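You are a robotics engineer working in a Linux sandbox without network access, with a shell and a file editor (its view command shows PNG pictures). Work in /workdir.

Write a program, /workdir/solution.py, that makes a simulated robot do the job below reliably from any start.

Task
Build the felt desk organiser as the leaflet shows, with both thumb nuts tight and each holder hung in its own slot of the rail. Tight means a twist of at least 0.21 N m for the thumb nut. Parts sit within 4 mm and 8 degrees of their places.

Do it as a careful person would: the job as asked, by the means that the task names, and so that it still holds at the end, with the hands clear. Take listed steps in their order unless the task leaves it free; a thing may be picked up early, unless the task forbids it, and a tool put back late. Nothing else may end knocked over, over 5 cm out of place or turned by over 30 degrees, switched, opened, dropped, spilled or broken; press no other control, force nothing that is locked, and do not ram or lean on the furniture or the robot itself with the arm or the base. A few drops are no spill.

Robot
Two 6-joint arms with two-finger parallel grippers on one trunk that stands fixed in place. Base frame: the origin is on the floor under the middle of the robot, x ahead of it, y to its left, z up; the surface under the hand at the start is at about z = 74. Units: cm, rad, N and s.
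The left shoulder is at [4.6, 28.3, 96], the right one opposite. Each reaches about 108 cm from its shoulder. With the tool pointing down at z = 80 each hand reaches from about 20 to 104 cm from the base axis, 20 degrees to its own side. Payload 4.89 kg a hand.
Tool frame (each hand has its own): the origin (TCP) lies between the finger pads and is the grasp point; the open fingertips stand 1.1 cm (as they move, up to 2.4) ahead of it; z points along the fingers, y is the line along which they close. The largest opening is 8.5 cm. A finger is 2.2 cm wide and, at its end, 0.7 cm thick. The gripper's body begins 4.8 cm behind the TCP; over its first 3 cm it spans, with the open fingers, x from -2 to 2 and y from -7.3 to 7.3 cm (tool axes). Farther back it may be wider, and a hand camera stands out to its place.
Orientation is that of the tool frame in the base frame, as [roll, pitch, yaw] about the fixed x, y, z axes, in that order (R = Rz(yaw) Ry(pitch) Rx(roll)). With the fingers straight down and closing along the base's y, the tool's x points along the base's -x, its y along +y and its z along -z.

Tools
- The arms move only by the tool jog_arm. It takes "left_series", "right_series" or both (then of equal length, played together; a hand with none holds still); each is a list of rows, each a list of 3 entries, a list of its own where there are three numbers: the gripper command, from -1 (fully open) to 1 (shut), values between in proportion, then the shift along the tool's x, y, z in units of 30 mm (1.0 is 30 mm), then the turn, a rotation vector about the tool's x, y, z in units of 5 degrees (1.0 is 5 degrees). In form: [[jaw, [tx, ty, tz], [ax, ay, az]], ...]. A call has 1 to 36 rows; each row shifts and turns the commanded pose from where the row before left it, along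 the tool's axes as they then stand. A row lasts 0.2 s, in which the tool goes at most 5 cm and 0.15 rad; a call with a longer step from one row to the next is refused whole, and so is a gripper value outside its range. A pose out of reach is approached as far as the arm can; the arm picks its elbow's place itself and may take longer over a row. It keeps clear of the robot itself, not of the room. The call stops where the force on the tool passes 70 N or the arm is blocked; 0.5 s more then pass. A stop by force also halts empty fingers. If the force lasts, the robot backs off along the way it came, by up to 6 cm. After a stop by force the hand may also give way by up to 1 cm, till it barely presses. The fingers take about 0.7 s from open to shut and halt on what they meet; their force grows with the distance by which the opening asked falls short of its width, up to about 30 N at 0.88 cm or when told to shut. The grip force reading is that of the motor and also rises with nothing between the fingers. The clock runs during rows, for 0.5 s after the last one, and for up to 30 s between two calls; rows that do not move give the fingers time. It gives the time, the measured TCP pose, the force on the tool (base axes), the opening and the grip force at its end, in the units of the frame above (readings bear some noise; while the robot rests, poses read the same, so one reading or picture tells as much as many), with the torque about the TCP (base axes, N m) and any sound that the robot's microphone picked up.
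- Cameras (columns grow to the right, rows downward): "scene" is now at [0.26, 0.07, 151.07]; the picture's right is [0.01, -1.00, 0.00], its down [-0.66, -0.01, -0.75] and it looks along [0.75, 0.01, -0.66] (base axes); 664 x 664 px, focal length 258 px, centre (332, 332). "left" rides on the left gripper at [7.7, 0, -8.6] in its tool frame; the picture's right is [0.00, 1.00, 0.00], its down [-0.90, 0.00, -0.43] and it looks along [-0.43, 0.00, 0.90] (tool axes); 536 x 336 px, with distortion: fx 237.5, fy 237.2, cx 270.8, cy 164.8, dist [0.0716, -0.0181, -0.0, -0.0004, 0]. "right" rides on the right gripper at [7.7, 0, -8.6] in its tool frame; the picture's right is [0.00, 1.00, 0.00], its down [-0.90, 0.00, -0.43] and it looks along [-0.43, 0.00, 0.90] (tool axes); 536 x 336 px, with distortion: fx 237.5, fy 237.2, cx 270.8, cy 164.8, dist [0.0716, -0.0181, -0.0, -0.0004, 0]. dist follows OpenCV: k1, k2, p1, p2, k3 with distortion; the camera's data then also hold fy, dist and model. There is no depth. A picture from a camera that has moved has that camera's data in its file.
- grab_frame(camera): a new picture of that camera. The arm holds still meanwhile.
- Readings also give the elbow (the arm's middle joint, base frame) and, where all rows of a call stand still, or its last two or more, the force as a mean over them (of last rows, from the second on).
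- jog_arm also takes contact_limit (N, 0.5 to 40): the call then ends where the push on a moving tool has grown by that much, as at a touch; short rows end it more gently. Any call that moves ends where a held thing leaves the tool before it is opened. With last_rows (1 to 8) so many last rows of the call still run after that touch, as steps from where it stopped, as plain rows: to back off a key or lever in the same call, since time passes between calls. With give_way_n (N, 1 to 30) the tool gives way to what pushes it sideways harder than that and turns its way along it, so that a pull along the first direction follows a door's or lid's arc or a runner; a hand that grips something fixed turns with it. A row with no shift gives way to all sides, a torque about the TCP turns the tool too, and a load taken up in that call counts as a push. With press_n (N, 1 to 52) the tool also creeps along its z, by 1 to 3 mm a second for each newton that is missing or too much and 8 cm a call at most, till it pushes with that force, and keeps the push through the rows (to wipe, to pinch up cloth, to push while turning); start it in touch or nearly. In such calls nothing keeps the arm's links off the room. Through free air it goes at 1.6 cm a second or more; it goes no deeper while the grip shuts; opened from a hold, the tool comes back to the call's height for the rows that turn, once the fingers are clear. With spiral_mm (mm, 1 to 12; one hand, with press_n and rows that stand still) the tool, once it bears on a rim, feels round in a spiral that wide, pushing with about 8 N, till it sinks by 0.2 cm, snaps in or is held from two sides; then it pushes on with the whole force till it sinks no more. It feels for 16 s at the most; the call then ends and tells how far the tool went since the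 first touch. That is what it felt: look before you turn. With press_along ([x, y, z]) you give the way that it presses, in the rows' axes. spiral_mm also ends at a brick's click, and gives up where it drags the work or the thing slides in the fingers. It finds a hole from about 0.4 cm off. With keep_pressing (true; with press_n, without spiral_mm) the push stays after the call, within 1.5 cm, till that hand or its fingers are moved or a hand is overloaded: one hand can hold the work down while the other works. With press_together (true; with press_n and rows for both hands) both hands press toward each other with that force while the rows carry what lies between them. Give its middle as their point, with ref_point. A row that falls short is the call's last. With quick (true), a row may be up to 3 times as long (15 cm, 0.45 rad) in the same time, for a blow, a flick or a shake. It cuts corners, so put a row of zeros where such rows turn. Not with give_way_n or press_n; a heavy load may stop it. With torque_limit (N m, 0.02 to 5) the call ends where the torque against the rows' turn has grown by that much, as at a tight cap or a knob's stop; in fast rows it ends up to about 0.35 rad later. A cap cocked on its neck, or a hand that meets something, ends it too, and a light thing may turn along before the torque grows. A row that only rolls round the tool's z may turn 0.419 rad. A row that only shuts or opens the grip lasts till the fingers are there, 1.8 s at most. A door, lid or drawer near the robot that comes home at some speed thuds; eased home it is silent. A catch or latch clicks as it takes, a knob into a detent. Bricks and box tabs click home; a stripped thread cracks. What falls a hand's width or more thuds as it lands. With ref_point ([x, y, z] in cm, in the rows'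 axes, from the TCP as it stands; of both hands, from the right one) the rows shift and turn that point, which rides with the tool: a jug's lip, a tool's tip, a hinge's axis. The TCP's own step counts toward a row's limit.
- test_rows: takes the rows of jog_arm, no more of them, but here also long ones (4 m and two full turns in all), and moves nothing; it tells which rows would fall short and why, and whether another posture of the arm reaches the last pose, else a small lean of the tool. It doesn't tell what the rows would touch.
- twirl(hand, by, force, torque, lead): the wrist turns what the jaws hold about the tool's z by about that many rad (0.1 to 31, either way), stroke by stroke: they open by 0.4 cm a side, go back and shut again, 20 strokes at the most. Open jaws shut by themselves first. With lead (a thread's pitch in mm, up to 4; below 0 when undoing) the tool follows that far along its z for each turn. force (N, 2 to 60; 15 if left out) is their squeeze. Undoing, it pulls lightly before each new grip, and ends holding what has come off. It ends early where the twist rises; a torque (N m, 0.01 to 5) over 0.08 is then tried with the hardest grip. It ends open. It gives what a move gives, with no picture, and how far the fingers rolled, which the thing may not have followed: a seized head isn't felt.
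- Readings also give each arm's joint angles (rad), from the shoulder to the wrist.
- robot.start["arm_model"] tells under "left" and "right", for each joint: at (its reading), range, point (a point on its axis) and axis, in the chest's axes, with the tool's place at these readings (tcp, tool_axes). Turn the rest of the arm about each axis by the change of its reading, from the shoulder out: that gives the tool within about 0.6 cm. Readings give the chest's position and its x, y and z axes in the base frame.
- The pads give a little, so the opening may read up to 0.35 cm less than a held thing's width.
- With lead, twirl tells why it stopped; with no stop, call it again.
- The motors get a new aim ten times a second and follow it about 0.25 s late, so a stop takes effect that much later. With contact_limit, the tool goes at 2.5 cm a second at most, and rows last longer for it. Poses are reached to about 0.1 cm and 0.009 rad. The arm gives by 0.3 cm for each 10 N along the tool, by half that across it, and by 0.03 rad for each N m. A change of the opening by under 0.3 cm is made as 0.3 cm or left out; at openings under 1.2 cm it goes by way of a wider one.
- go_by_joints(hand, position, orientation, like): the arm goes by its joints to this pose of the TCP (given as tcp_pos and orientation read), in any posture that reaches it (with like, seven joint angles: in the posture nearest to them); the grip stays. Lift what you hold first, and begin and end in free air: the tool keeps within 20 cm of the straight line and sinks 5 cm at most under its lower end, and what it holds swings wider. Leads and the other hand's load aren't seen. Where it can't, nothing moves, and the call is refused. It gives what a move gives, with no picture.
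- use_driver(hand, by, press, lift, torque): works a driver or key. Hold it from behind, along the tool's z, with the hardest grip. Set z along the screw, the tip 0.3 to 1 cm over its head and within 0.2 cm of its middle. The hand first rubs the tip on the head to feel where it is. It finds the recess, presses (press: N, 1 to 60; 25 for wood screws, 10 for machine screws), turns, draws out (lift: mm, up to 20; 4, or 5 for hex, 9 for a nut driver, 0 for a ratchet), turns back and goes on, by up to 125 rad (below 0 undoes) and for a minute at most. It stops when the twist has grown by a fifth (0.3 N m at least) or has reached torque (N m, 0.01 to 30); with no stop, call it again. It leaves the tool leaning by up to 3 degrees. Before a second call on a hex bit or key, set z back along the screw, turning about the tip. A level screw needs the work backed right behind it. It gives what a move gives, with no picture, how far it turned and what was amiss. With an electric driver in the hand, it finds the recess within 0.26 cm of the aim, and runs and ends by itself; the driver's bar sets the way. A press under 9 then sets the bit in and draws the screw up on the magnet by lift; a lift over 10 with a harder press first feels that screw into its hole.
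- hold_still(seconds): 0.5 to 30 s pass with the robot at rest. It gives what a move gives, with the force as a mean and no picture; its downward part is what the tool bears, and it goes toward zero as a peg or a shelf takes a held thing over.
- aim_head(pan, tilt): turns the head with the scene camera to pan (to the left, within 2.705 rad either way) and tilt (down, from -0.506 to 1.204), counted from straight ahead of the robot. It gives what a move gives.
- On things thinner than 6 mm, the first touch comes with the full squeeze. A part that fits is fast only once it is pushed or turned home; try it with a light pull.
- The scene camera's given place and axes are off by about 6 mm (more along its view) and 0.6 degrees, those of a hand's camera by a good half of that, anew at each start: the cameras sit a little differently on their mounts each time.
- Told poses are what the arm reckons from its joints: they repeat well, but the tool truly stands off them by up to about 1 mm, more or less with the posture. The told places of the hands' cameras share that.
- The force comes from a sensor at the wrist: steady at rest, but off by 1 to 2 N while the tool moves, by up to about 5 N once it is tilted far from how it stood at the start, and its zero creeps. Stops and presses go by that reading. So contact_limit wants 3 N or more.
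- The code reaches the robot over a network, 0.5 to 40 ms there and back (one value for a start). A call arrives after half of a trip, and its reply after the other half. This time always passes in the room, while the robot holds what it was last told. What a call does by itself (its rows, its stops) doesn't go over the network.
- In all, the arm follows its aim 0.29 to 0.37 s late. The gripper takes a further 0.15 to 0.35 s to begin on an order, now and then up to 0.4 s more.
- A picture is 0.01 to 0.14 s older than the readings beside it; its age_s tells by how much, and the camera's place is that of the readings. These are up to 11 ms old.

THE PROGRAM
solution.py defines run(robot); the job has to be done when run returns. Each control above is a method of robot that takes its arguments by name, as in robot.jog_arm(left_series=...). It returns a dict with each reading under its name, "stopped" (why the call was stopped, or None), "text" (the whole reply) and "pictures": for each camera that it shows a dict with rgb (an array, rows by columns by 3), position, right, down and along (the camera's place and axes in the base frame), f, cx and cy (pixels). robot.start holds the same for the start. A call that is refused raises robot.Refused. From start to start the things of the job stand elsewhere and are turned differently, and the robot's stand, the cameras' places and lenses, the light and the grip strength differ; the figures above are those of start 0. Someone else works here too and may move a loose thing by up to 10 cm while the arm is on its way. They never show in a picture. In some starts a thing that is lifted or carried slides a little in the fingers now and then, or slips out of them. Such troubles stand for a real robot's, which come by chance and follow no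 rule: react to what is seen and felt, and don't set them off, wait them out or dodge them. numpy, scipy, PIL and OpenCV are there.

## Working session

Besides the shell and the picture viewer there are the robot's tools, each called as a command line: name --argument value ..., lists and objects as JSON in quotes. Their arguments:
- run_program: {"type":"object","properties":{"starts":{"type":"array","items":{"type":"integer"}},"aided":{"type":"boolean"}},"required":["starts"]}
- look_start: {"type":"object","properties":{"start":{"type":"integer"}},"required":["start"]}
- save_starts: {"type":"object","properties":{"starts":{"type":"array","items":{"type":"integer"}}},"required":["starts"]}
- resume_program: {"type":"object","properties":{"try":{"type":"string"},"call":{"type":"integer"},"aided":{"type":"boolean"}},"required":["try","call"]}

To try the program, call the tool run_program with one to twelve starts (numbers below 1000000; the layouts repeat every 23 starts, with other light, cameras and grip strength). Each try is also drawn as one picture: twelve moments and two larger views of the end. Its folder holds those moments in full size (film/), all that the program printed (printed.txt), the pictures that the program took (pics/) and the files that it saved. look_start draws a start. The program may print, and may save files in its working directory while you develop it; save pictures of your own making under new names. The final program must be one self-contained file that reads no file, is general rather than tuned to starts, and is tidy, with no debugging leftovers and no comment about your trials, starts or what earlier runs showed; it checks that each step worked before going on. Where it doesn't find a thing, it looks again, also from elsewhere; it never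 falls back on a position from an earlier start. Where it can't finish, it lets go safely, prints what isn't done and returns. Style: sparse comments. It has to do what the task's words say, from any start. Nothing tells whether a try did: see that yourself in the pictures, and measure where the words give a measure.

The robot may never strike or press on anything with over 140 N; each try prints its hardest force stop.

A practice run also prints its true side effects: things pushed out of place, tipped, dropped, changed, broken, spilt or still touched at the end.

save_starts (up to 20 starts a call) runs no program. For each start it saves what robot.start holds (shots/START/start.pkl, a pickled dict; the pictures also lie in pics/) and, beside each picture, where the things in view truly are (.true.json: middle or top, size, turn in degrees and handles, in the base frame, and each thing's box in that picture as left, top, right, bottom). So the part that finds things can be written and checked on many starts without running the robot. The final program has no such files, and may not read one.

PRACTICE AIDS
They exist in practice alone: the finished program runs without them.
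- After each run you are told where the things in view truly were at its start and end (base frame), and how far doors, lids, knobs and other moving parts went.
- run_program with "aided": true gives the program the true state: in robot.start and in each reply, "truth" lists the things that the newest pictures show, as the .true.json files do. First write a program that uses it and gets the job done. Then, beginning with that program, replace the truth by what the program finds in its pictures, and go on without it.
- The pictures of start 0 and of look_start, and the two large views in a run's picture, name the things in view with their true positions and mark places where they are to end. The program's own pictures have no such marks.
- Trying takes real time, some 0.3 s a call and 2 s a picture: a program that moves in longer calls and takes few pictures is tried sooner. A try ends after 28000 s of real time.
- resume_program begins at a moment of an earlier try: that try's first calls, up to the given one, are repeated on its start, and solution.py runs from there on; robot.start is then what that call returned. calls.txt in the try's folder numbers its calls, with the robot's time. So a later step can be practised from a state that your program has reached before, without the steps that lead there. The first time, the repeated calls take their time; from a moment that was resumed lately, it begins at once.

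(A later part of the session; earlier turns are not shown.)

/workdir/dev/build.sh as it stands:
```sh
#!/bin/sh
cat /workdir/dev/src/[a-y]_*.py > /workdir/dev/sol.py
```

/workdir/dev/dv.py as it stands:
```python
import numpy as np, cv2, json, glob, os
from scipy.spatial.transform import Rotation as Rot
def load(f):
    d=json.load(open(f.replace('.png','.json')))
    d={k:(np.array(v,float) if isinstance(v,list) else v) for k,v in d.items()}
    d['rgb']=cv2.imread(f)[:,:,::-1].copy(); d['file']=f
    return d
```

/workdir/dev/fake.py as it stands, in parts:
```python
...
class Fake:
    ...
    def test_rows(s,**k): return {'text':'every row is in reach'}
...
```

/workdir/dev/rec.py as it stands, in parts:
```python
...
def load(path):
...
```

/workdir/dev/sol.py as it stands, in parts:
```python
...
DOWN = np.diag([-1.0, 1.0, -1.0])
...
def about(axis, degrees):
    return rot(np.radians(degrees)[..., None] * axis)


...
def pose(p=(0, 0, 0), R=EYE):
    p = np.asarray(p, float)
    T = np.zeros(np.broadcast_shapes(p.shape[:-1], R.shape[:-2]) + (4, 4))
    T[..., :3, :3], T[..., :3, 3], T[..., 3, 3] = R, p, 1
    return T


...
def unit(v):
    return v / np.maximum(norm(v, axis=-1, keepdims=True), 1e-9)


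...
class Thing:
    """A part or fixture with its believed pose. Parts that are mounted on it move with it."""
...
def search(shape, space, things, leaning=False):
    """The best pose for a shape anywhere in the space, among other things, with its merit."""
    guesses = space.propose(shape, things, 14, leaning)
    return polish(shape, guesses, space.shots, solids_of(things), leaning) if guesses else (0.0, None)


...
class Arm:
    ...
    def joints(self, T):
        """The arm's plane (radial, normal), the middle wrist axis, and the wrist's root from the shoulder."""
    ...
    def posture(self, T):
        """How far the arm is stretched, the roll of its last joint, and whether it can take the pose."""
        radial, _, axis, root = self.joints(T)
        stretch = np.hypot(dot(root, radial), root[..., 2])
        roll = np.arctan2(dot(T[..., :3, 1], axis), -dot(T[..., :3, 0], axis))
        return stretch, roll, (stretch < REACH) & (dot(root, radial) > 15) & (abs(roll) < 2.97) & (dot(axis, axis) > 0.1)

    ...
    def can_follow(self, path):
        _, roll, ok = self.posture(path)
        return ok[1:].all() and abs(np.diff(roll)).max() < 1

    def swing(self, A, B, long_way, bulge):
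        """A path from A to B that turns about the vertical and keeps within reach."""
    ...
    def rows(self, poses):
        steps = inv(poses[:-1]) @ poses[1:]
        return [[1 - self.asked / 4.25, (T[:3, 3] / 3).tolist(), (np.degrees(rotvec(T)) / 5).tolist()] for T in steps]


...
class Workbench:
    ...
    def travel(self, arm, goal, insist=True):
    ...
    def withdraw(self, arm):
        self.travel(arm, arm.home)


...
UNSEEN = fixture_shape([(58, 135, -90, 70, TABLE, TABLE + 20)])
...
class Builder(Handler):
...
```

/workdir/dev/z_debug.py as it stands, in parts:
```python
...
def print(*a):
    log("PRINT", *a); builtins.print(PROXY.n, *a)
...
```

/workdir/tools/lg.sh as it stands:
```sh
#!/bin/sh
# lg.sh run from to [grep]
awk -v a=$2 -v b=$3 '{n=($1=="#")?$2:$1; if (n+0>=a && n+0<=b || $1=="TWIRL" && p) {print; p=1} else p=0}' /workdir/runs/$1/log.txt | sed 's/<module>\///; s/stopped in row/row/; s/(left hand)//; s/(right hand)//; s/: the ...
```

```bash
cd /workdir; tools/lg.sh 019_start4 0 400 '^#|STOP|enter|lower|insert' | sed 's/base moved[^e]*e[^e]*err/B err/; s/insert\///' | grep -v "travel" | cut -c1-190 | head -90
```

```text
# 0 plan cable hook right mount cost 2.1 tool z[0.22,0.13,-0.97] x[-0.84,-0.48,-0.26] at [0.0,-3.0,2.8]
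# 6 refit cable hook n1 seen [0.83] moved [0.05,0.01,0.0] 0.0deg err[-0.0,0.03,0.0] yaw-59.9/-60.0 tilt0.0/0
# 9 refit cable hook n1 seen [0.72] moved [0.05,0.04,0.0] 0.1deg err[0.05,0.07,0.0] yaw-59.8/-60.0 tilt0.0/0
  11 t1168 lift r p[81.47,-32.58,78.29] F[-0.5,0.2,-0.8] M[-0.02,-0.1,-0.01] w2.81
# 20 refit cable hook n3 seen [0.67,0.62] moved [-0.06,0.02,-0.02] 0.1deg err[-0.06,-0.02,0.02] yaw-86.9/-87.0 tilt0.5/0 B err[-0.09,0.06,0.16] yaw-86.9/-87.0 tilt0.3/0 off [-0.06,-1.36,2.24
  21 t1186 _run_code/insert r p[71.74,-13.72,85.41] F[-0.6,0.0,-0.4] M[0.0,-0.1,0.01] w2.81
  22 t1187 enter/settle r p[72.95,-13.6,85.12] F[-0.4,0.1,-0.6] M[-0.02,-0.06,0.01] w2.81
  23 t1189 enter/feel r p[72.95,-13.6,85.11] F[-0.5,0.1,-0.5] M[-0.02,-0.09,0.01] w2.81
  24 t1192 enter/lower r p[72.98,-13.59,84.08] F[-0.4,-0.1,0.1] M[0.01,-0.03,0.03] w2.81
  25 t1195 _run_code/insert r p[72.98,-13.6,82.97] F[-0.2,-0.3,0.5] M[0.05,-0.04,0.05] w2.81
# 29 refit cable hook n2 seen [0.63,0.65] moved [-0.02,0.0,-0.01] 0.5deg err[-0.02,0.02,0.04] yaw-86.9/-87.0 tilt0.4/0 B err[-0.09,0.05,0.16] yaw-87.1/-87.0 tilt0.3/0 off [-0.04,0.01,-0.24] 
# 33 refit cable hook n2 seen [0.66,0.64] moved [0.01,-0.05,0.23] 0.6deg err[-0.01,-0.03,0.08] yaw-86.4/-87.0 tilt0.4/3 B err[-0.12,0.07,0.15] yaw-87.0/-87.0 tilt0.3/0 off [0.02,0.03,0.0] 0.
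# 33 plan marker pocket right mount cost 0.9 tool z[0.13,0.22,-0.97] x[-0.48,-0.84,-0.26] at [0.0,-2.5,2.9]
# 39 refit marker pocket n1 seen [0.72] moved [0.07,0.13,-0.0] 0.2deg err[0.02,-0.01,0.05] yaw-30.1/-30.0 tilt0.0/0
# 42 refit marker pocket n1 seen [0.5] moved [0.02,0.02,0.0] 0.0deg err[0.04,0.01,0.05] yaw-30.1/-30.0 tilt0.0/0
  44 t1218 lift r p[70.0,-35.75,78.42] F[0.2,0.2,-0.8] M[-0.01,0.03,-0.01] w4.6
# 78 refit marker pocket n3 seen [0.63,0.55] moved [-0.07,0.0,0.1] 0.3deg err[0.03,0.02,0.09] yaw-86.8/-87.0 tilt0.1/0 B err[-0.11,0.09,0.15] yaw-87.1/-87.0 tilt0.3/0 off [0.01,-1.36,2.27] 0
  79 t1239 _run_code/insert r p[71.79,-6.77,84.97] F[-0.5,-0.1,-0.5] M[0.02,-0.07,0.02] w4.6
  80 t1240 enter/settle r p[72.97,-6.85,84.64] F[-0.6,0.1,-0.4] M[-0.01,-0.09,0.02] w4.6
  81 t1241 enter/settle r p[73.06,-6.78,84.59] F[-0.7,0.7,-0.5] M[-0.09,-0.11,-0.02] w4.6
  82 t1242 enter/settle r p[73.08,-6.79,84.78] F[-0.6,0.4,-1.0] M[-0.03,-0.1,0.01] w4.6
  83 t1244 enter/feel r p[73.08,-6.78,84.78] F[-0.4,0.4,-0.9] M[-0.04,-0.06,0.0] w4.6
  84 t1247 enter/lower r p[73.07,-6.79,83.56] F[-0.2,0.2,-0.7] M[-0.03,-0.05,0.01] w4.6
  85 t1250 _run_code/insert r p[73.05,-6.78,82.47] F[0.1,-0.2,1.2] M[0.05,-0.08,0.05] w4.6
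# 89 refit marker pocket n2 seen [0.47,0.46] moved [-0.01,0.0,-0.03] 0.2deg err[0.0,-0.0,0.08] yaw-87.4/-87.0 tilt0.9/1 B err[-0.09,0.03,0.16] yaw-87.0/-87.0 tilt0.3/0 off [-0.07,-0.02,-0.26
# 93 refit marker pocket n2 seen [0.53,0.56] moved [-0.02,-0.02,-0.12] 0.8deg err[-0.12,-0.03,0.06] yaw-87.3/-87.0 tilt1.7/4 B err[-0.09,0.03,0.18] yaw-87.1/-87.0 tilt0.3/0 off [-0.05,-0.03,
# 93 plan marker pocket left mount cost 0.9 tool z[0.29,0.01,-0.96] x[-0.96,-0.05,-0.29] at [0.0,-2.5,2.9]
# 99 refit marker pocket n1 seen [0.67] moved [-0.06,0.04,-0.0] 0.2deg err[-0.19,0.01,0.06] yaw-87.3/-87.0 tilt1.9/4
# 102 refit marker pocket n1 seen [0.56] moved [0.01,0.04,0.0] 0.0deg err[-0.17,0.05,0.06] yaw-87.3/-87.0 tilt1.9/4
  104 t1280 _run_code/insert l p[72.95,-6.78,82.44] F[-0.4,0.2,2.3] M[0.03,0.04,0.01] w4.6
# 109 refit marker pocket n2 seen [0.55,0.65] moved [0.17,0.0,0.18] 0.1deg err[0.03,-0.01,0.22] yaw-87.4/-87.0 tilt2.1/4 B err[-0.08,0.06,0.18] yaw-87.0/-87.0 tilt0.3/0 off [-0.03,0.1,-0.16]
# 113 refit marker pocket n2 seen [0.59,0.61] moved [-0.07,0.03,-0.09] 0.3deg err[-0.04,0.02,0.13] yaw-87.3/-87.0 tilt2.4/4 B err[-0.08,0.07,0.19] yaw-87.0/-87.0 tilt0.3/0 off [-0.05,0.03,-0
# 113 plan clip dish left mount cost 2.2 tool z[-0.0,0.0,-1.0] x[-1.0,0.0,0.0] at [0.0,-2.1,2.4]
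# 119 refit clip dish n1 seen [0.63] moved [0.18,0.02,-0.0] 0.1deg err[-0.04,0.09,-0.0] yaw-90.2/-90.0 tilt0.0/0
# 122 refit clip dish n1 seen [0.5] moved [0.12,0.01,0.0] 0.1deg err[0.08,0.1,-0.0] yaw-90.1/-90.0 tilt0.0/0
  125 t1306 lift l p[69.16,29.48,77.89] F[1.0,-1.0,-0.3] M[0.17,0.15,-0.01] w4.6
# 219 refit clip dish n3 seen [0.58,0.6] moved [-0.1,-0.01,-0.0] 0.4deg err[0.0,-0.01,0.08] yaw-87.3/-87.0 tilt0.5/0 B err[-0.08,0.04,0.15] yaw-87.1/-87.0 tilt0.3/0 off [-0.01,-1.38,2.3] 0.3
  220 t1331 _run_code/insert l p[71.89,-0.16,86.72] F[0.7,-0.8,0.7] M[0.13,0.11,-0.01] w4.6
  221 t1333 enter/settle l p[73.17,0.0,86.57] F[0.8,-1.5,0.2] M[0.23,0.12,0.01] w4.6
  222 t1334 enter/feel l p[73.16,0.0,86.57] F[0.9,-1.0,0.4] M[0.16,0.13,0.0] w4.6
  223 t1338 enter/lower l p[73.14,0.01,85.49] F[1.1,-1.3,0.8] M[0.2,0.16,-0.01] w4.6
  224 t1341 _run_code/insert l p[73.16,-0.04,84.34] F[1.3,-1.1,2.5] M[0.15,0.18,0.03] w4.6
# 355 refit clip dish n2 seen [0.54,0.47] moved [-0.09,0.04,0.15] 0.6deg err[-0.14,0.01,0.25] yaw-87.3/-87.0 tilt0.8/1 B err[-0.09,0.04,0.16] yaw-86.9/-87.0 tilt0.3/0 off [-0.06,-0.11,-0.14]
# 359 refit clip dish n2 seen [0.58,0.58] moved [0.04,0.03,-0.14] 0.4deg err[-0.1,0.04,0.21] yaw-87.1/-87.0 tilt1.1/4 B err[-0.11,0.02,0.22] yaw-87.0/-87.0 tilt0.3/0 off [-0.1,-0.06,-0.35] 0
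# 359 plan pen cup right mount cost 2.8 tool z[0.0,0.26,-0.97] x[-0.0,-0.97,-0.26] at [0.0,-2.7,6.0]
# 366 refit pen cup n1 seen [0.73] moved [-0.05,0.03,0.0] 0.1deg err[-0.05,-0.02,0.05] yaw-0.3/0.0 tilt0.0/0
# 369 refit pen cup n1 seen [0.63] moved [-0.01,0.02,0.0] 0.0deg err[-0.06,0.0,0.05] yaw-0.3/0.0 tilt0.0/0
  371 t1383 lift r p[71.97,-49.1,81.47] F[-0.2,0.5,-1.1] M[-0.04,-0.03,-0.03] w4.6
# 382 refit pen cup n3 seen [0.55,0.67] moved [-0.02,-0.02,0.07] 0.1deg err[-0.03,0.0,0.08] yaw-86.9/-87.0 tilt0.4/0 B err[-0.08,0.0,0.07] yaw-87.2/-87.0 tilt0.4/0 off [-0.08,-1.29,2.52] 0.4
  383 t1407 _run_code/insert r p[70.84,6.54,86.01] F[-0.6,-0.3,0.1] M[0.05,-0.06,0.04] w4.6
  384 t1408 enter/settle r p[72.13,6.68,85.77] F[-0.6,0.3,-0.3] M[-0.02,0.0,0.02] w4.6
  385 t1410 enter/feel r p[72.13,6.68,85.77] F[-0.7,-0.1,-0.4] M[0.02,-0.01,0.03] w4.6
  386 t1413 enter/lower r p[72.17,6.69,84.63] F[-1.1,0.0,-0.7] M[-0.01,-0.08,0.0] w4.6
  387 t1416 _run_code/insert r p[72.12,6.67,83.54] F[-0.3,0.4,-0.3] M[-0.05,-0.03,0.0] w4.6
# 391 refit pen cup n2 seen [0.6,0.53] moved [-0.07,0.01,0.07] 0.5deg err[-0.06,0.03,0.1] yaw-86.8/-87.0 tilt0.5/0 B err[-0.01,-0.02,0.06] yaw-87.0/-87.0 tilt0.4/0 off [-0.07,-0.17,-0.17] 0.
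# 395 refit pen cup n2 seen [0.56,0.56] moved [0.04,0.01,-0.1] 0.5deg err[-0.22,0.04,0.2] yaw-87.2/-87.0 tilt0.8/4 B err[-0.04,-0.01,0.06] yaw-87.1/-87.0 tilt0.4/0 off [-0.07,-0.12,-0.27] 0.
```

```bash
cd /workdir; python - <<'E'
import pickle,glob
for f in sorted(glob.glob('runs/015_start4/refit_02[3-9]*.pkl'))[::3]+sorted(glob.glob('runs/019_start4/refit_*.pkl')):
    st=pickle.load(open(f,'rb')); T={t['name']:t for t in st['truth']}
    print(f[-8:-4],f"{st['part'][:8]:8s}",'held' if any(a[3] for a in st['arms']) else '    ',*[f"{n.split()[-1][:4]} {T[n]['foot_top_z']} t{T[n]['tilt']}" for n in ('wide felt panel','slotted rail','narrow felt panel','cable hook','marker pocket') if n in T])
E
```

```text
0231 rail     held pane [75.5, 82.7] t0 rail [89.5, 92.0] t2 pane [74.8, 79.8] t0 hook [74.0, 79.0] t0 pock [74.0, 79.5] t0
0244 narrow p      pane [75.5, 82.7] t0 rail [82.7, 85.1] t1 pane [74.8, 79.8] t0 hook [74.0, 79.0] t0 pock [74.0, 79.5] t0
0265 narrow p      pane [75.5, 82.7] t0 rail [82.7, 85.1] t0 pane [85.1, 90.1] t0 hook [74.0, 79.0] t0 pock [74.0, 79.5] t0
0277 narrow p      pane [75.5, 82.7] t0 rail [82.7, 85.1] t0 pane [85.1, 90.1] t0 hook [74.0, 79.0] t0 pock [74.0, 79.5] t0
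0291 top bar  held pane [75.5, 82.7] t0 rail [82.7, 85.1] t0 pane [85.1, 90.1] t0 hook [74.0, 79.0] t0 pock [74.0, 79.5] t0
0006 cable ho      pane [75.5, 82.7] t0 rail [82.7, 85.1] t0 pane [85.1, 90.1] t0 hook [74.0, 79.0] t0 pock [74.0, 79.5] t0
0009 cable ho      pane [75.5, 82.7] t0 rail [82.7, 85.1] t0 pane [85.1, 90.1] t0 hook [74.0, 79.0] t0 pock [74.0, 79.5] t0
0020 cable ho held pane [75.5, 82.7] t0 rail [82.7, 85.1] t0 pane [85.1, 90.1] t0 hook [82.5, 87.6] t0 pock [74.0, 79.5] t0
0029 cable ho held pane [75.4, 82.6] t0 rail [82.4, 84.8] t1 pane [84.8, 89.8] t1 hook [80.1, 85.1] t0 pock [74.0, 79.5] t0
0033 cable ho      pane [75.5, 82.7] t0 rail [82.7, 85.1] t1 pane [85.1, 90.1] t0 hook [80.2, 85.4] t3 pock [74.0, 79.5] t0
0039 marker p      pane [75.5, 82.7] t0 rail [82.7, 85.1] t1 pane [85.1, 90.1] t0 hook [80.2, 85.4] t3 pock [74.0, 79.5] t0
0042 marker p      pane [75.5, 82.7] t0 rail [82.7, 85.1] t1 pane [85.1, 90.1] t0 hook [80.2, 85.4] t3 pock [74.0, 79.5] t0
0078 marker p held pane [75.5, 82.7] t0 rail [82.7, 85.1] t1 pane [85.1, 90.1] t0 hook [80.2, 85.4] t3 pock [82.0, 87.5] t0
0089 marker p held pane [75.3, 82.5] t0 rail [82.3, 84.8] t2 pane [84.8, 89.8] t0 hook [79.8, 85.0] t4 pock [79.5, 85.0] t1
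0093 marker p      pane [75.3, 82.5] t0 rail [82.3, 84.8] t2 pane [84.7, 89.8] t0 hook [79.7, 85.0] t4 pock [79.3, 85.0] t4
0099 marker p      pane [75.3, 82.5] t0 rail [82.3, 84.8] t2 pane [84.7, 89.8] t0 hook [79.7, 85.0] t4 pock [79.3, 85.0] t4
0102 marker p      pane [75.3, 82.5] t0 rail [82.3, 84.8] t2 pane [84.7, 89.8] t0 hook [79.7, 85.0] t4 pock [79.3, 85.0] t4
0109 marker p held pane [75.4, 82.6] t0 rail [82.5, 84.9] t2 pane [84.9, 89.9] t0 hook [79.9, 85.2] t4 pock [79.4, 85.2] t4
0113 marker p      pane [75.4, 82.6] t0 rail [82.4, 84.9] t2 pane [84.9, 89.9] t0 hook [79.9, 85.2] t4 pock [79.4, 85.2] t4
0119 clip dis      pane [75.4, 82.6] t0 rail [82.4, 84.9] t2 pane [84.9, 89.9] t0 hook [79.9, 85.2] t4 pock [79.4, 85.2] t4
0122 clip dis      pane [75.4, 82.6] t0 rail [82.4, 84.9] t2 pane [84.9, 89.9] t0 hook [79.9, 85.2] t4 pock [79.4, 85.2] t4
0219 clip dis held pane [75.4, 82.6] t0 rail [82.4, 84.9] t2 pane [84.9, 89.9] t0 hook [79.9, 85.2] t4 pock [79.4, 85.2] t4
0355 clip dis held pane [75.3, 82.5] t0 rail [82.3, 84.7] t2 pane [84.7, 89.7] t0 hook [79.7, 85.0] t4 pock [79.3, 85.0] t4
0359 clip dis      pane [75.3, 82.5] t0 rail [82.3, 84.8] t2 pane [84.7, 89.8] t0 hook [79.7, 85.0] t4 pock [79.3, 85.0] t4
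0366 pen cup       pane [75.3, 82.5] t0 rail [82.3, 84.8] t2 pane [84.7, 89.8] t0 hook [79.7, 85.0] t4 pock [79.3, 85.0] t4
0369 pen cup       pane [75.3, 82.5] t0 rail [82.3, 84.8] t2 pane [84.7, 89.8] t0 hook [79.7, 85.0] t4 pock [79.3, 85.0] t4
0382 pen cup  held pane [75.3, 82.5] t0 rail [82.3, 84.8] t2 pane [84.7, 89.8] t0 hook [79.7, 85.0] t4 pock [79.3, 85.0] t4
0391 pen cup  held pane [75.3, 82.5] t0 rail [82.3, 84.8] t2 pane [84.8, 89.8] t0 hook [79.8, 85.0] t4 pock [79.3, 85.0] t4
0395 pen cup       pane [75.3, 82.5] t0 rail [82.3, 84.8] t2 pane [84.8, 89.8] t0 hook [79.8, 85.1] t4 pock [79.3, 85.1] t4
```

View /workdir/runs/019_start4/film.png

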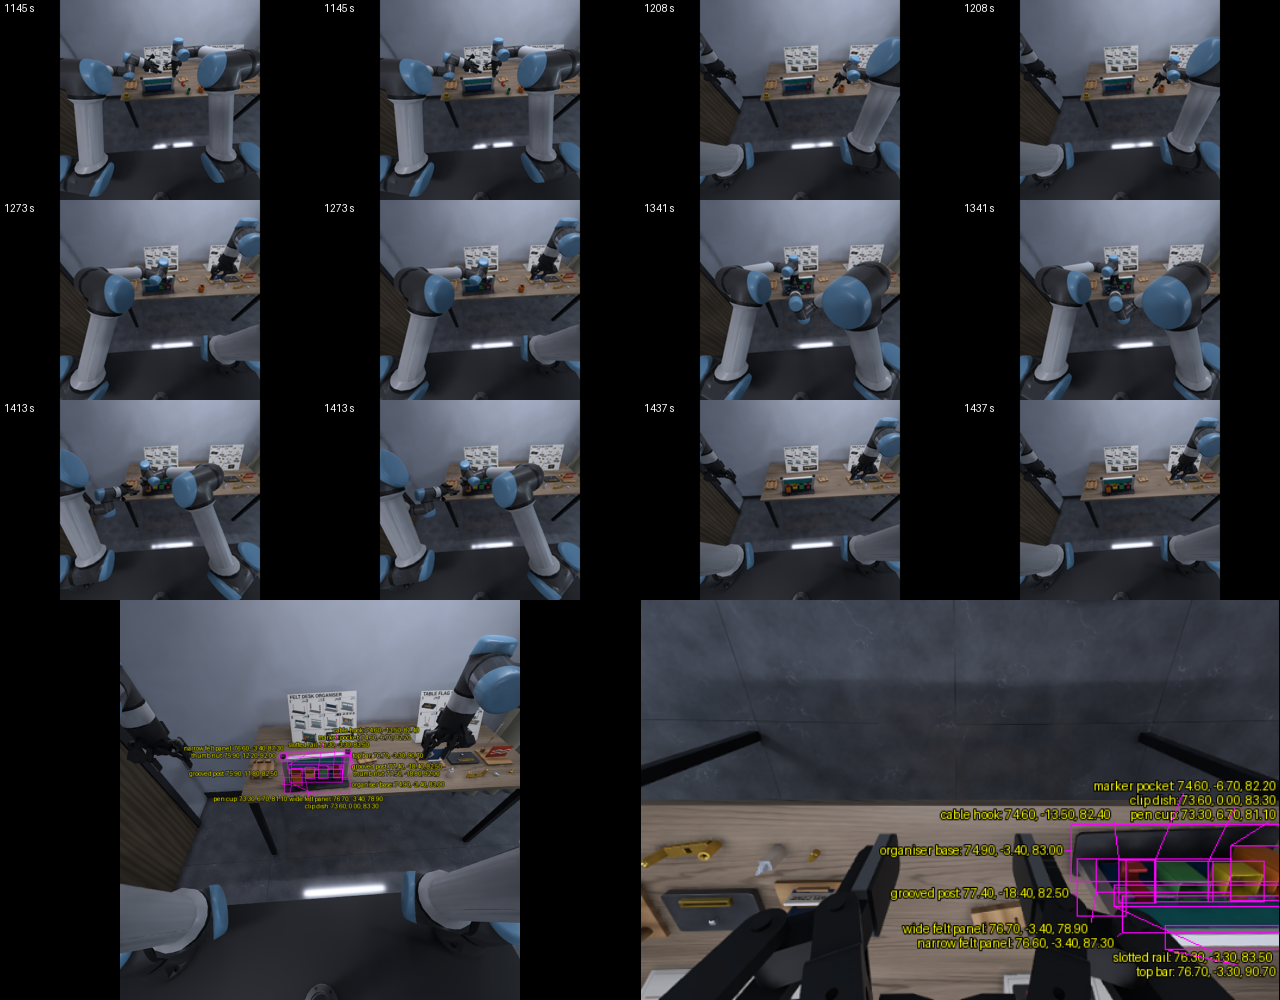

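```bash
cd /workdir; grep TEST runs/019_start4/log.txt | awk 'NR%14==1' | cut -c1-260; grep -c TEST runs/019_start4/log.txt; grep -v TEST runs/019_start4/log.txt | awk '$1>=125 && $1<=356 && $1!="#"' | cut -c1-120; python - <<'E'
import pickle
s=pickle.load(open('shots/0/start.pkl','rb'))
for k,v in s['arm_model']['left'].items(): print(k,v)
E
```

```text
  50 TEST left hand would fall short: row ..29 (row 17: the arm would meet the other arm; short by 2.0 cm and 0.122 rad; no clear posture reaches the last pose from here; it does with the tool turned by [-0...0
  64 TEST left hand would fall short: row ..33 (row 20: the arm would meet the other arm; short by 2.0 cm and 0.122 rad; no clear posture reaches the last pose from here; it does with the tool turned by [-0...0
  131 TEST right hand would fall short: row ..36 (row 30: the arm would meet the robot's body; short by 2.2 cm and 0.105 rad; another posture of the arm reaches the last pose)
  145 TEST right hand would fall short: row ..35 (row 28: the arm would meet the robot's body; short by 2.9 cm and 0.07 rad; another posture of the arm reaches the last pose)
  159 TEST right hand would fall short: row ..36 (row 23: the arm would meet the other arm; short by 3.3 cm and 0.14 rad; another posture of the arm reaches the last pose)
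  176 TEST right hand would fall short: row ..34 (row 23: the arm would meet the other arm; short by 2.3 cm and 0.122 rad; no clear posture reaches the last pose from here; it does with the tool turned by [-0...
  190 TEST right hand would fall short: row ..34 (row 23: the arm would meet the other arm; short by 2.3 cm and 0.122 rad; no clear posture reaches the last pose from here; it does with the tool turned by [-0...
  204 TEST right hand would fall short: row ..23 (row 20: the arm would meet the robot's body; short by 1.8 cm and 0.052 rad; no clear posture reaches the last pose from here; it does with the tool turned by [0.
  227 TEST right hand would fall short: row ..36 (row 19: the arm would meet the other arm; short by 0.5 cm and 0.122 rad; no clear posture reaches the last pose from here; it does with the tool turned by [0...-
  241 TEST right hand would fall short: row ..36 (row 19: the arm would meet the other arm; short by 0.6 cm and 0.14 rad; no clear posture reaches the last pose from here; it does with the tool turned by [0...-0
  255 TEST right hand would fall short: row ..36 (row 32: the arm would meet the robot's body; short by 1.3 cm and 0.087 rad; no clear posture reaches the last pose from here; it does with the tool turned by [0.
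  269 TEST right hand would fall short: row ..8 (row 7: the arm would meet the robot's body; short by 1.6 cm and 0.07 rad; no clear posture reaches the last pose from here; it does with the tool turned by [0...0
  283 TEST right hand would fall short: row ..14 (row 7: the arm would meet the robot's body; short by 1.6 cm and 0.087 rad; no clear posture reaches the last pose from here; it does with the tool turned by [0..
  297 TEST right hand would fall short: row ..14 (row 7: the arm would meet the robot's body; short by 1.8 cm and 0.105 rad; no clear posture reaches the last pose from here; it does with the tool turned by [0..
  311 TEST right hand would fall short: row ..36 (row 31: the arm would meet the robot's body; short by 1.3 cm and 0.087 rad; another posture of the arm reaches the last pose)
  325 TEST right hand would fall short: row ..36 (row 20: the arm would meet the other arm; short by 1.0 cm and 0.175 rad; another posture of the arm reaches the last pose)
  339 TEST right hand would fall short: row ..36 (row 18: the arm would meet the other arm; short by 0.2 cm and 0.14 rad; another posture of the arm reaches the last pose)
237
  125 t1306 insert/lift l p[69.16, 29.48, 77.89] F[1.0, -1.0, -0.3] M[0.17, 0.15, -0.01] w4.6
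  127 t1313 insert/travel l p[71.75, -0.12, 86.84] F[1.2, -1.1, 0.3] M[0.17, 0.16, 0.01] w4.6
  169 t1319 look_from/travel r p[78.03, -9.6, 98.57] F[-0.3, 0.8, -1.4] M[0.03, 0.01, -0.01] w8.5
  217 t1330 look_from/travel r p[57.96, -0.1, 94.1] F[-0.3, 0.1, 0.2] M[-0.05, -0.02, 0.1] w8.5
  220 t1331 _run_code/insert l p[71.89, -0.16, 86.72] F[0.7, -0.8, 0.7] M[0.13, 0.11, -0.01] w4.6
  221 t1333 enter/settle l p[73.17, 0.0, 86.57] F[0.8, -1.5, 0.2] M[0.23, 0.12, 0.01] w4.6
  222 t1334 enter/feel l p[73.16, 0.0, 86.57] F[0.9, -1.0, 0.4] M[0.16, 0.13, 0.0] w4.6
  223 t1338 enter/lower l p[73.14, 0.01, 85.49] F[1.1, -1.3, 0.8] M[0.2, 0.16, -0.01] w4.6
  224 t1341 _run_code/insert l p[73.16, -0.04, 84.34] F[1.3, -1.1, 2.5] M[0.15, 0.18, 0.03] w4.6
  353 t1354 look_from/travel r p[66.96, -11.89, 92.79] F[-0.2, 0.0, 0.1] M[-0.01, -0.02, 0.02] w8.5
  356 t1355 let_go/jaws l p[73.15, -0.05, 84.27] F[1.7, -0.8, 0.9] M[0.13, 0.24, 0.0] w5.5
at [0.1028, 0.18535, 0.0, 1.58005, 1.76313, 1.57289, 0.1021]
range [[-2.96706, 2.96706], [-1.65806, 1.95477], [0.0, 0.0], [0.03491, 2.86234], [-1.15192, 4.76475], [-2.96706, 2.96706], [-3.05433, 3.05433]]
point [[6.0, 42.0, 0.0], [4.59, 28.27, 0.0], [4.59, 28.27, 0.0], [13.72, 40.5, 41.77], [51.98, 36.56, 34.19], [50.68, 23.92, 34.19], [60.61, 22.92, 24.17]]
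axis [[0.0, 0.0, -1.0], [0.1026, 0.9947, 0.0], [0.0, 0.0, 0.0], [0.1026, 0.9947, 0.0], [-0.1026, -0.9947, 0.0], [0.9947, -0.1026, -0.0022], [0.002, -0.0022, 1.0]]
slides [False, False, False, False, False, False, False]
tcp [60.58, 22.95, 9.96]
tool_axes [[-1.0, 0.0006, 0.002], [0.0006, 1.0, 0.0022], [-0.002, 0.0022, -1.0]]
```

```bash
cd /workdir/dev; cat > x_probe.py <<'E'


def run(robot):
    import pickle
    b = Builder(robot); b.fixtures = [Thing("unseen", UNSEEN, pose())]
    for a in b.arms: b.withdraw(a)
    out = []
    rng = np.random.default_rng(3)
    for L, n in ((None, 420), (pose((72, 0, 100), DOWN), 90), (pose((72, 5, 100), about(Z, -80) @ about(Y, -25) @ DOWN), 90), (pose((70, -8, 102), about(Z, 90) @ DOWN), 90)):
        if L is not None: b.travel(b.left, L)
        arm = b.right; k = 0
        while k < n:
            p = rng.uniform((50, -60, 76), (100, 35, 115)) if L is None else L[:3, 3] + rng.uniform((-22, -30, -15), (15, 15, 10))
            G = pose(p, about(Z, rng.uniform(0, 360)) @ about(Y, rng.uniform(0, 100)) @ about(Z, rng.uniform(0, 360)) @ DOWN)
            if not arm.posture(G)[2]: continue
            for lw in 0, 1:
                path = arm.swing(arm.aim, G, lw, np.zeros(3))
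                if arm.can_follow(path): break
            else: continue
            path = path[np.linspace(0, len(path) - 1, min(len(path), 37)).astype(int)]
            out.append((b.left.T, path, robot.test_rows(right_series=arm.rows(path))["text"])); k += 1
    pickle.dump(out, open("probe.pkl", "wb"))
E
sh build.sh; cat sol.py x_probe.py > ../solution.py
```

```text
(no output)
```

run_program --starts '[0]' --aided true

```text
start 0: the program ran to its end; ended at 22 s after 700 calls; force stops 0; side effects: none; picture: runs/020_start0/film.png
truly, at the start (base frame, cm): organiser base middle [88.2, -3.3, 83.0], turned -99.0 degrees; grooved post middle [94.9, -28.8, 83.4], turned -97.0 degrees; grooved post middle [94.1, -35.3, 83.4], turned -97.0 degrees; wide felt panel middle [87.8, 37.0, 78.4], turned 3.0 degrees; narrow felt panel middle [88.0, 32.6, 77.3], turned 3.0 degrees; slotted rail middle [88.2, 27.7, 76.0], turned 3.0 degrees; top bar middle [78.8, 20.4, 74.5], turned 0.0 degrees; pen cup middle [77.5, -34.7, 77.7], turned -103.0 degrees; clip dish middle [70.0, 12.1, 75.6], turned 168.0 degrees; marker pocket middle [67.9, -16.9, 76.7], turned 174.0 degrees; cable hook middle [69.3, 3.2, 76.5], turned -14.0 degrees; thumb nut middle [63.9, -31.2, 74.8], turned 176.0 degrees; thumb nut middle [73.2, -5.2, 74.8], turned 82.0 degrees; peg holder middle [94.5, -31.9, 76.0], turned -97.0 degrees; slotted holder middle [88.0, 32.6, 75.1], turned -87.0 degrees
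truly, at the end (base frame, cm): organiser base middle [88.2, -3.3, 83.0], turned -99.0 degrees; grooved post middle [94.9, -28.8, 83.4], turned -97.0 degrees; grooved post middle [94.1, -35.3, 83.4], turned -97.0 degrees; wide felt panel middle [87.8, 37.0, 78.4], turned 3.0 degrees; narrow felt panel middle [88.0, 32.6, 77.3], turned 3.0 degrees; slotted rail middle [88.2, 27.7, 76.0], turned 3.0 degrees; top bar middle [78.8, 20.4, 74.5], turned 0.0 degrees; pen cup middle [77.5, -34.7, 77.7], turned -103.0 degrees; clip dish middle [70.0, 12.1, 75.6], turned 168.0 degrees; marker pocket middle [67.9, -16.9, 76.7], turned 174.0 degrees; cable hook middle [69.3, 3.2, 76.5], turned -14.0 degrees; thumb nut middle [63.9, -31.2, 74.8], turned 176.0 degrees; thumb nut middle [73.2, -5.2, 74.8], turned 82.0 degrees; peg holder middle [94.5, -31.9, 76.0], turned -97.0 degrees
```

```bash
cd /workdir/dev; export OMP_NUM_THREADS=1 OPENBLAS_NUM_THREADS=1; cat > probe.py <<'E'
from data import *
import re, collections
D=pickle.load(open('/workdir/runs/020_start0/probe.pkl','rb'))
R,L=Arm('right'),Arm('left')
good,bad=[],[]
for LT,path,text in D:
    m=re.search(r'\(row (\d+): ([^;]*);',text)
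    if not m: good+=[(LT,T) for T in path[1::2]]; continue
    r=int(m[1]); first=int(re.search(r'row (\d+)',text)[1])
    good+=[(LT,T) for T in path[1:first:2]]; bad.append((LT,path[first],m[2],first==r))
def feats(T):
    radial,normal,axis,root=R.joints(T); st,roll,_=R.posture(T); z=T[:3,2]; ax=unit(axis)
    out=root@radial; rise=np.arctan2(root[2],out)+np.arccos((42.5**2+st**2-39.2**2)/(85*st)); el=42.5*np.array([np.cos(rise),np.sin(rise)]); fa=np.array([out,root[2]])-el
    q4=np.arctan2(ax[2],ax@radial)-np.arctan2(fa[1],fa[0]); q4=(np.degrees(q4)+180)%360-180
    return [np.degrees(np.arctan2(radial[1],radial[0])),st,q4,np.degrees(np.arcsin(z@normal)),np.degrees(roll),np.degrees(rise)]
if __name__=='__main__':
    print(len(good),collections.Counter((b[2],b[3]) for b in bad))
    for LT,T,why,_ in bad:
        if 'body' in why: print(np.round(feats(T)).astype(int).tolist(),T[:3,3].round().astype(int).tolist(),end=' | ')
E
python probe.py | cut -c1-4000
```

```text
11881 Counter({('the arm would meet the other arm', True): 85, ("the arm would meet the robot's body", True): 14, ('joint 4 at its end (1 is at the shoulder)', True): 3})
[9, 69, 36, -58, 46, 44] [86, -36, 102] | [-46, 22, 152, 47, -17, 36] [54, -48, 78] | [21, 36, 82, -66, -87, 89] [52, -34, 114] | [59, 64, 49, -56, -121, 45] [51, 21, 95] | [-2, 46, 50, -57, 44, 63] [61, -51, 91] | [47, 64, -2, -58, 37, 37] [55, 0, 80] | [36, 41, 154, -60, 28, 47] [54, -17, 97] | [1, 43, 73, -65, -87, 70] [61, -49, 102] | [22, 67, -68, -55, -98, 48] [56, -29, 103] | [41, 48, 69, -62, -90, 60] [57, -9, 96] | [20, 58, 4, -58, 68, 70] [63, -28, 108] | [30, 60, 61, -57, -107, 56] [73, -11, 106] | [21, 39, 53, -58, 65, 80] [53, -32, 100] | [15, 41, 47, -65, 92, 77] [56, -38, 101] | 
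```

```bash
cd /workdir; ls; ls dev dev/src; wc -l dev/src/*; cat dev/build.sh dev/dbg.sh; cat dev/ed.py
```

```text
__pycache__
dev
pics
runs
shots
solution.py
start0
tools
view
dev:
ba.py
build.sh
col.py
data.py
dbg.sh
dv.py
ed.py
expl.py
f1.txt
f2.txt
fake.py
fall.sh
kin.py
lib0.py
m1.py
m2.py
meas.py
probe.py
rec.py
reg.py
sol.py
src
st.py
survey_old.py
t2.py
t3.py
t4.py
t5.py
t6.py
tsurvey.py
x_close.py
x_probe.py
z_debug.py

dev/src:
a_geometry.py
b_parts.py
c_vision.py
d_motion.py
e_looking.py
f_handling.py
g_building.py
   173 dev/src/a_geometry.py
   275 dev/src/b_parts.py
   521 dev/src/c_vision.py
   250 dev/src/d_motion.py
   217 dev/src/e_looking.py
   263 dev/src/f_handling.py
   331 dev/src/g_building.py
  2030 total
#!/bin/sh
cat /workdir/dev/src/[a-y]_*.py > /workdir/dev/sol.py
#!/bin/sh
# dbg.sh [state.pkl] : development build into solution.py
sh /workdir/dev/build.sh; cat /workdir/dev/sol.py /workdir/dev/z_debug.py > /workdir/solution.py
[ -n "$1" ] && sed -i "s|^RESUME = None|RESUME = '/workdir/runs/$1'|" /workdir/solution.py
python -m py_compile /workdir/solution.py
def sub(p,a,b):
    import glob
    p=glob.glob('/workdir/dev/src/'+p+'*')[0]; s=open(p).read(); assert s.count(a)==1,(p,s.count(a),a); open(p,'w').write(s.replace(a,b))
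def span(p,a,z,b):
    import glob
    p=glob.glob('/workdir/dev/src/'+p+'*')[0]; s=open(p).read(); assert s.count(a)==1,(p,s.count(a),a); i=s.index(a); j=s.index(z,i) if z else len(s); open(p,'w').write(s[:i]+b+s[j:])
```

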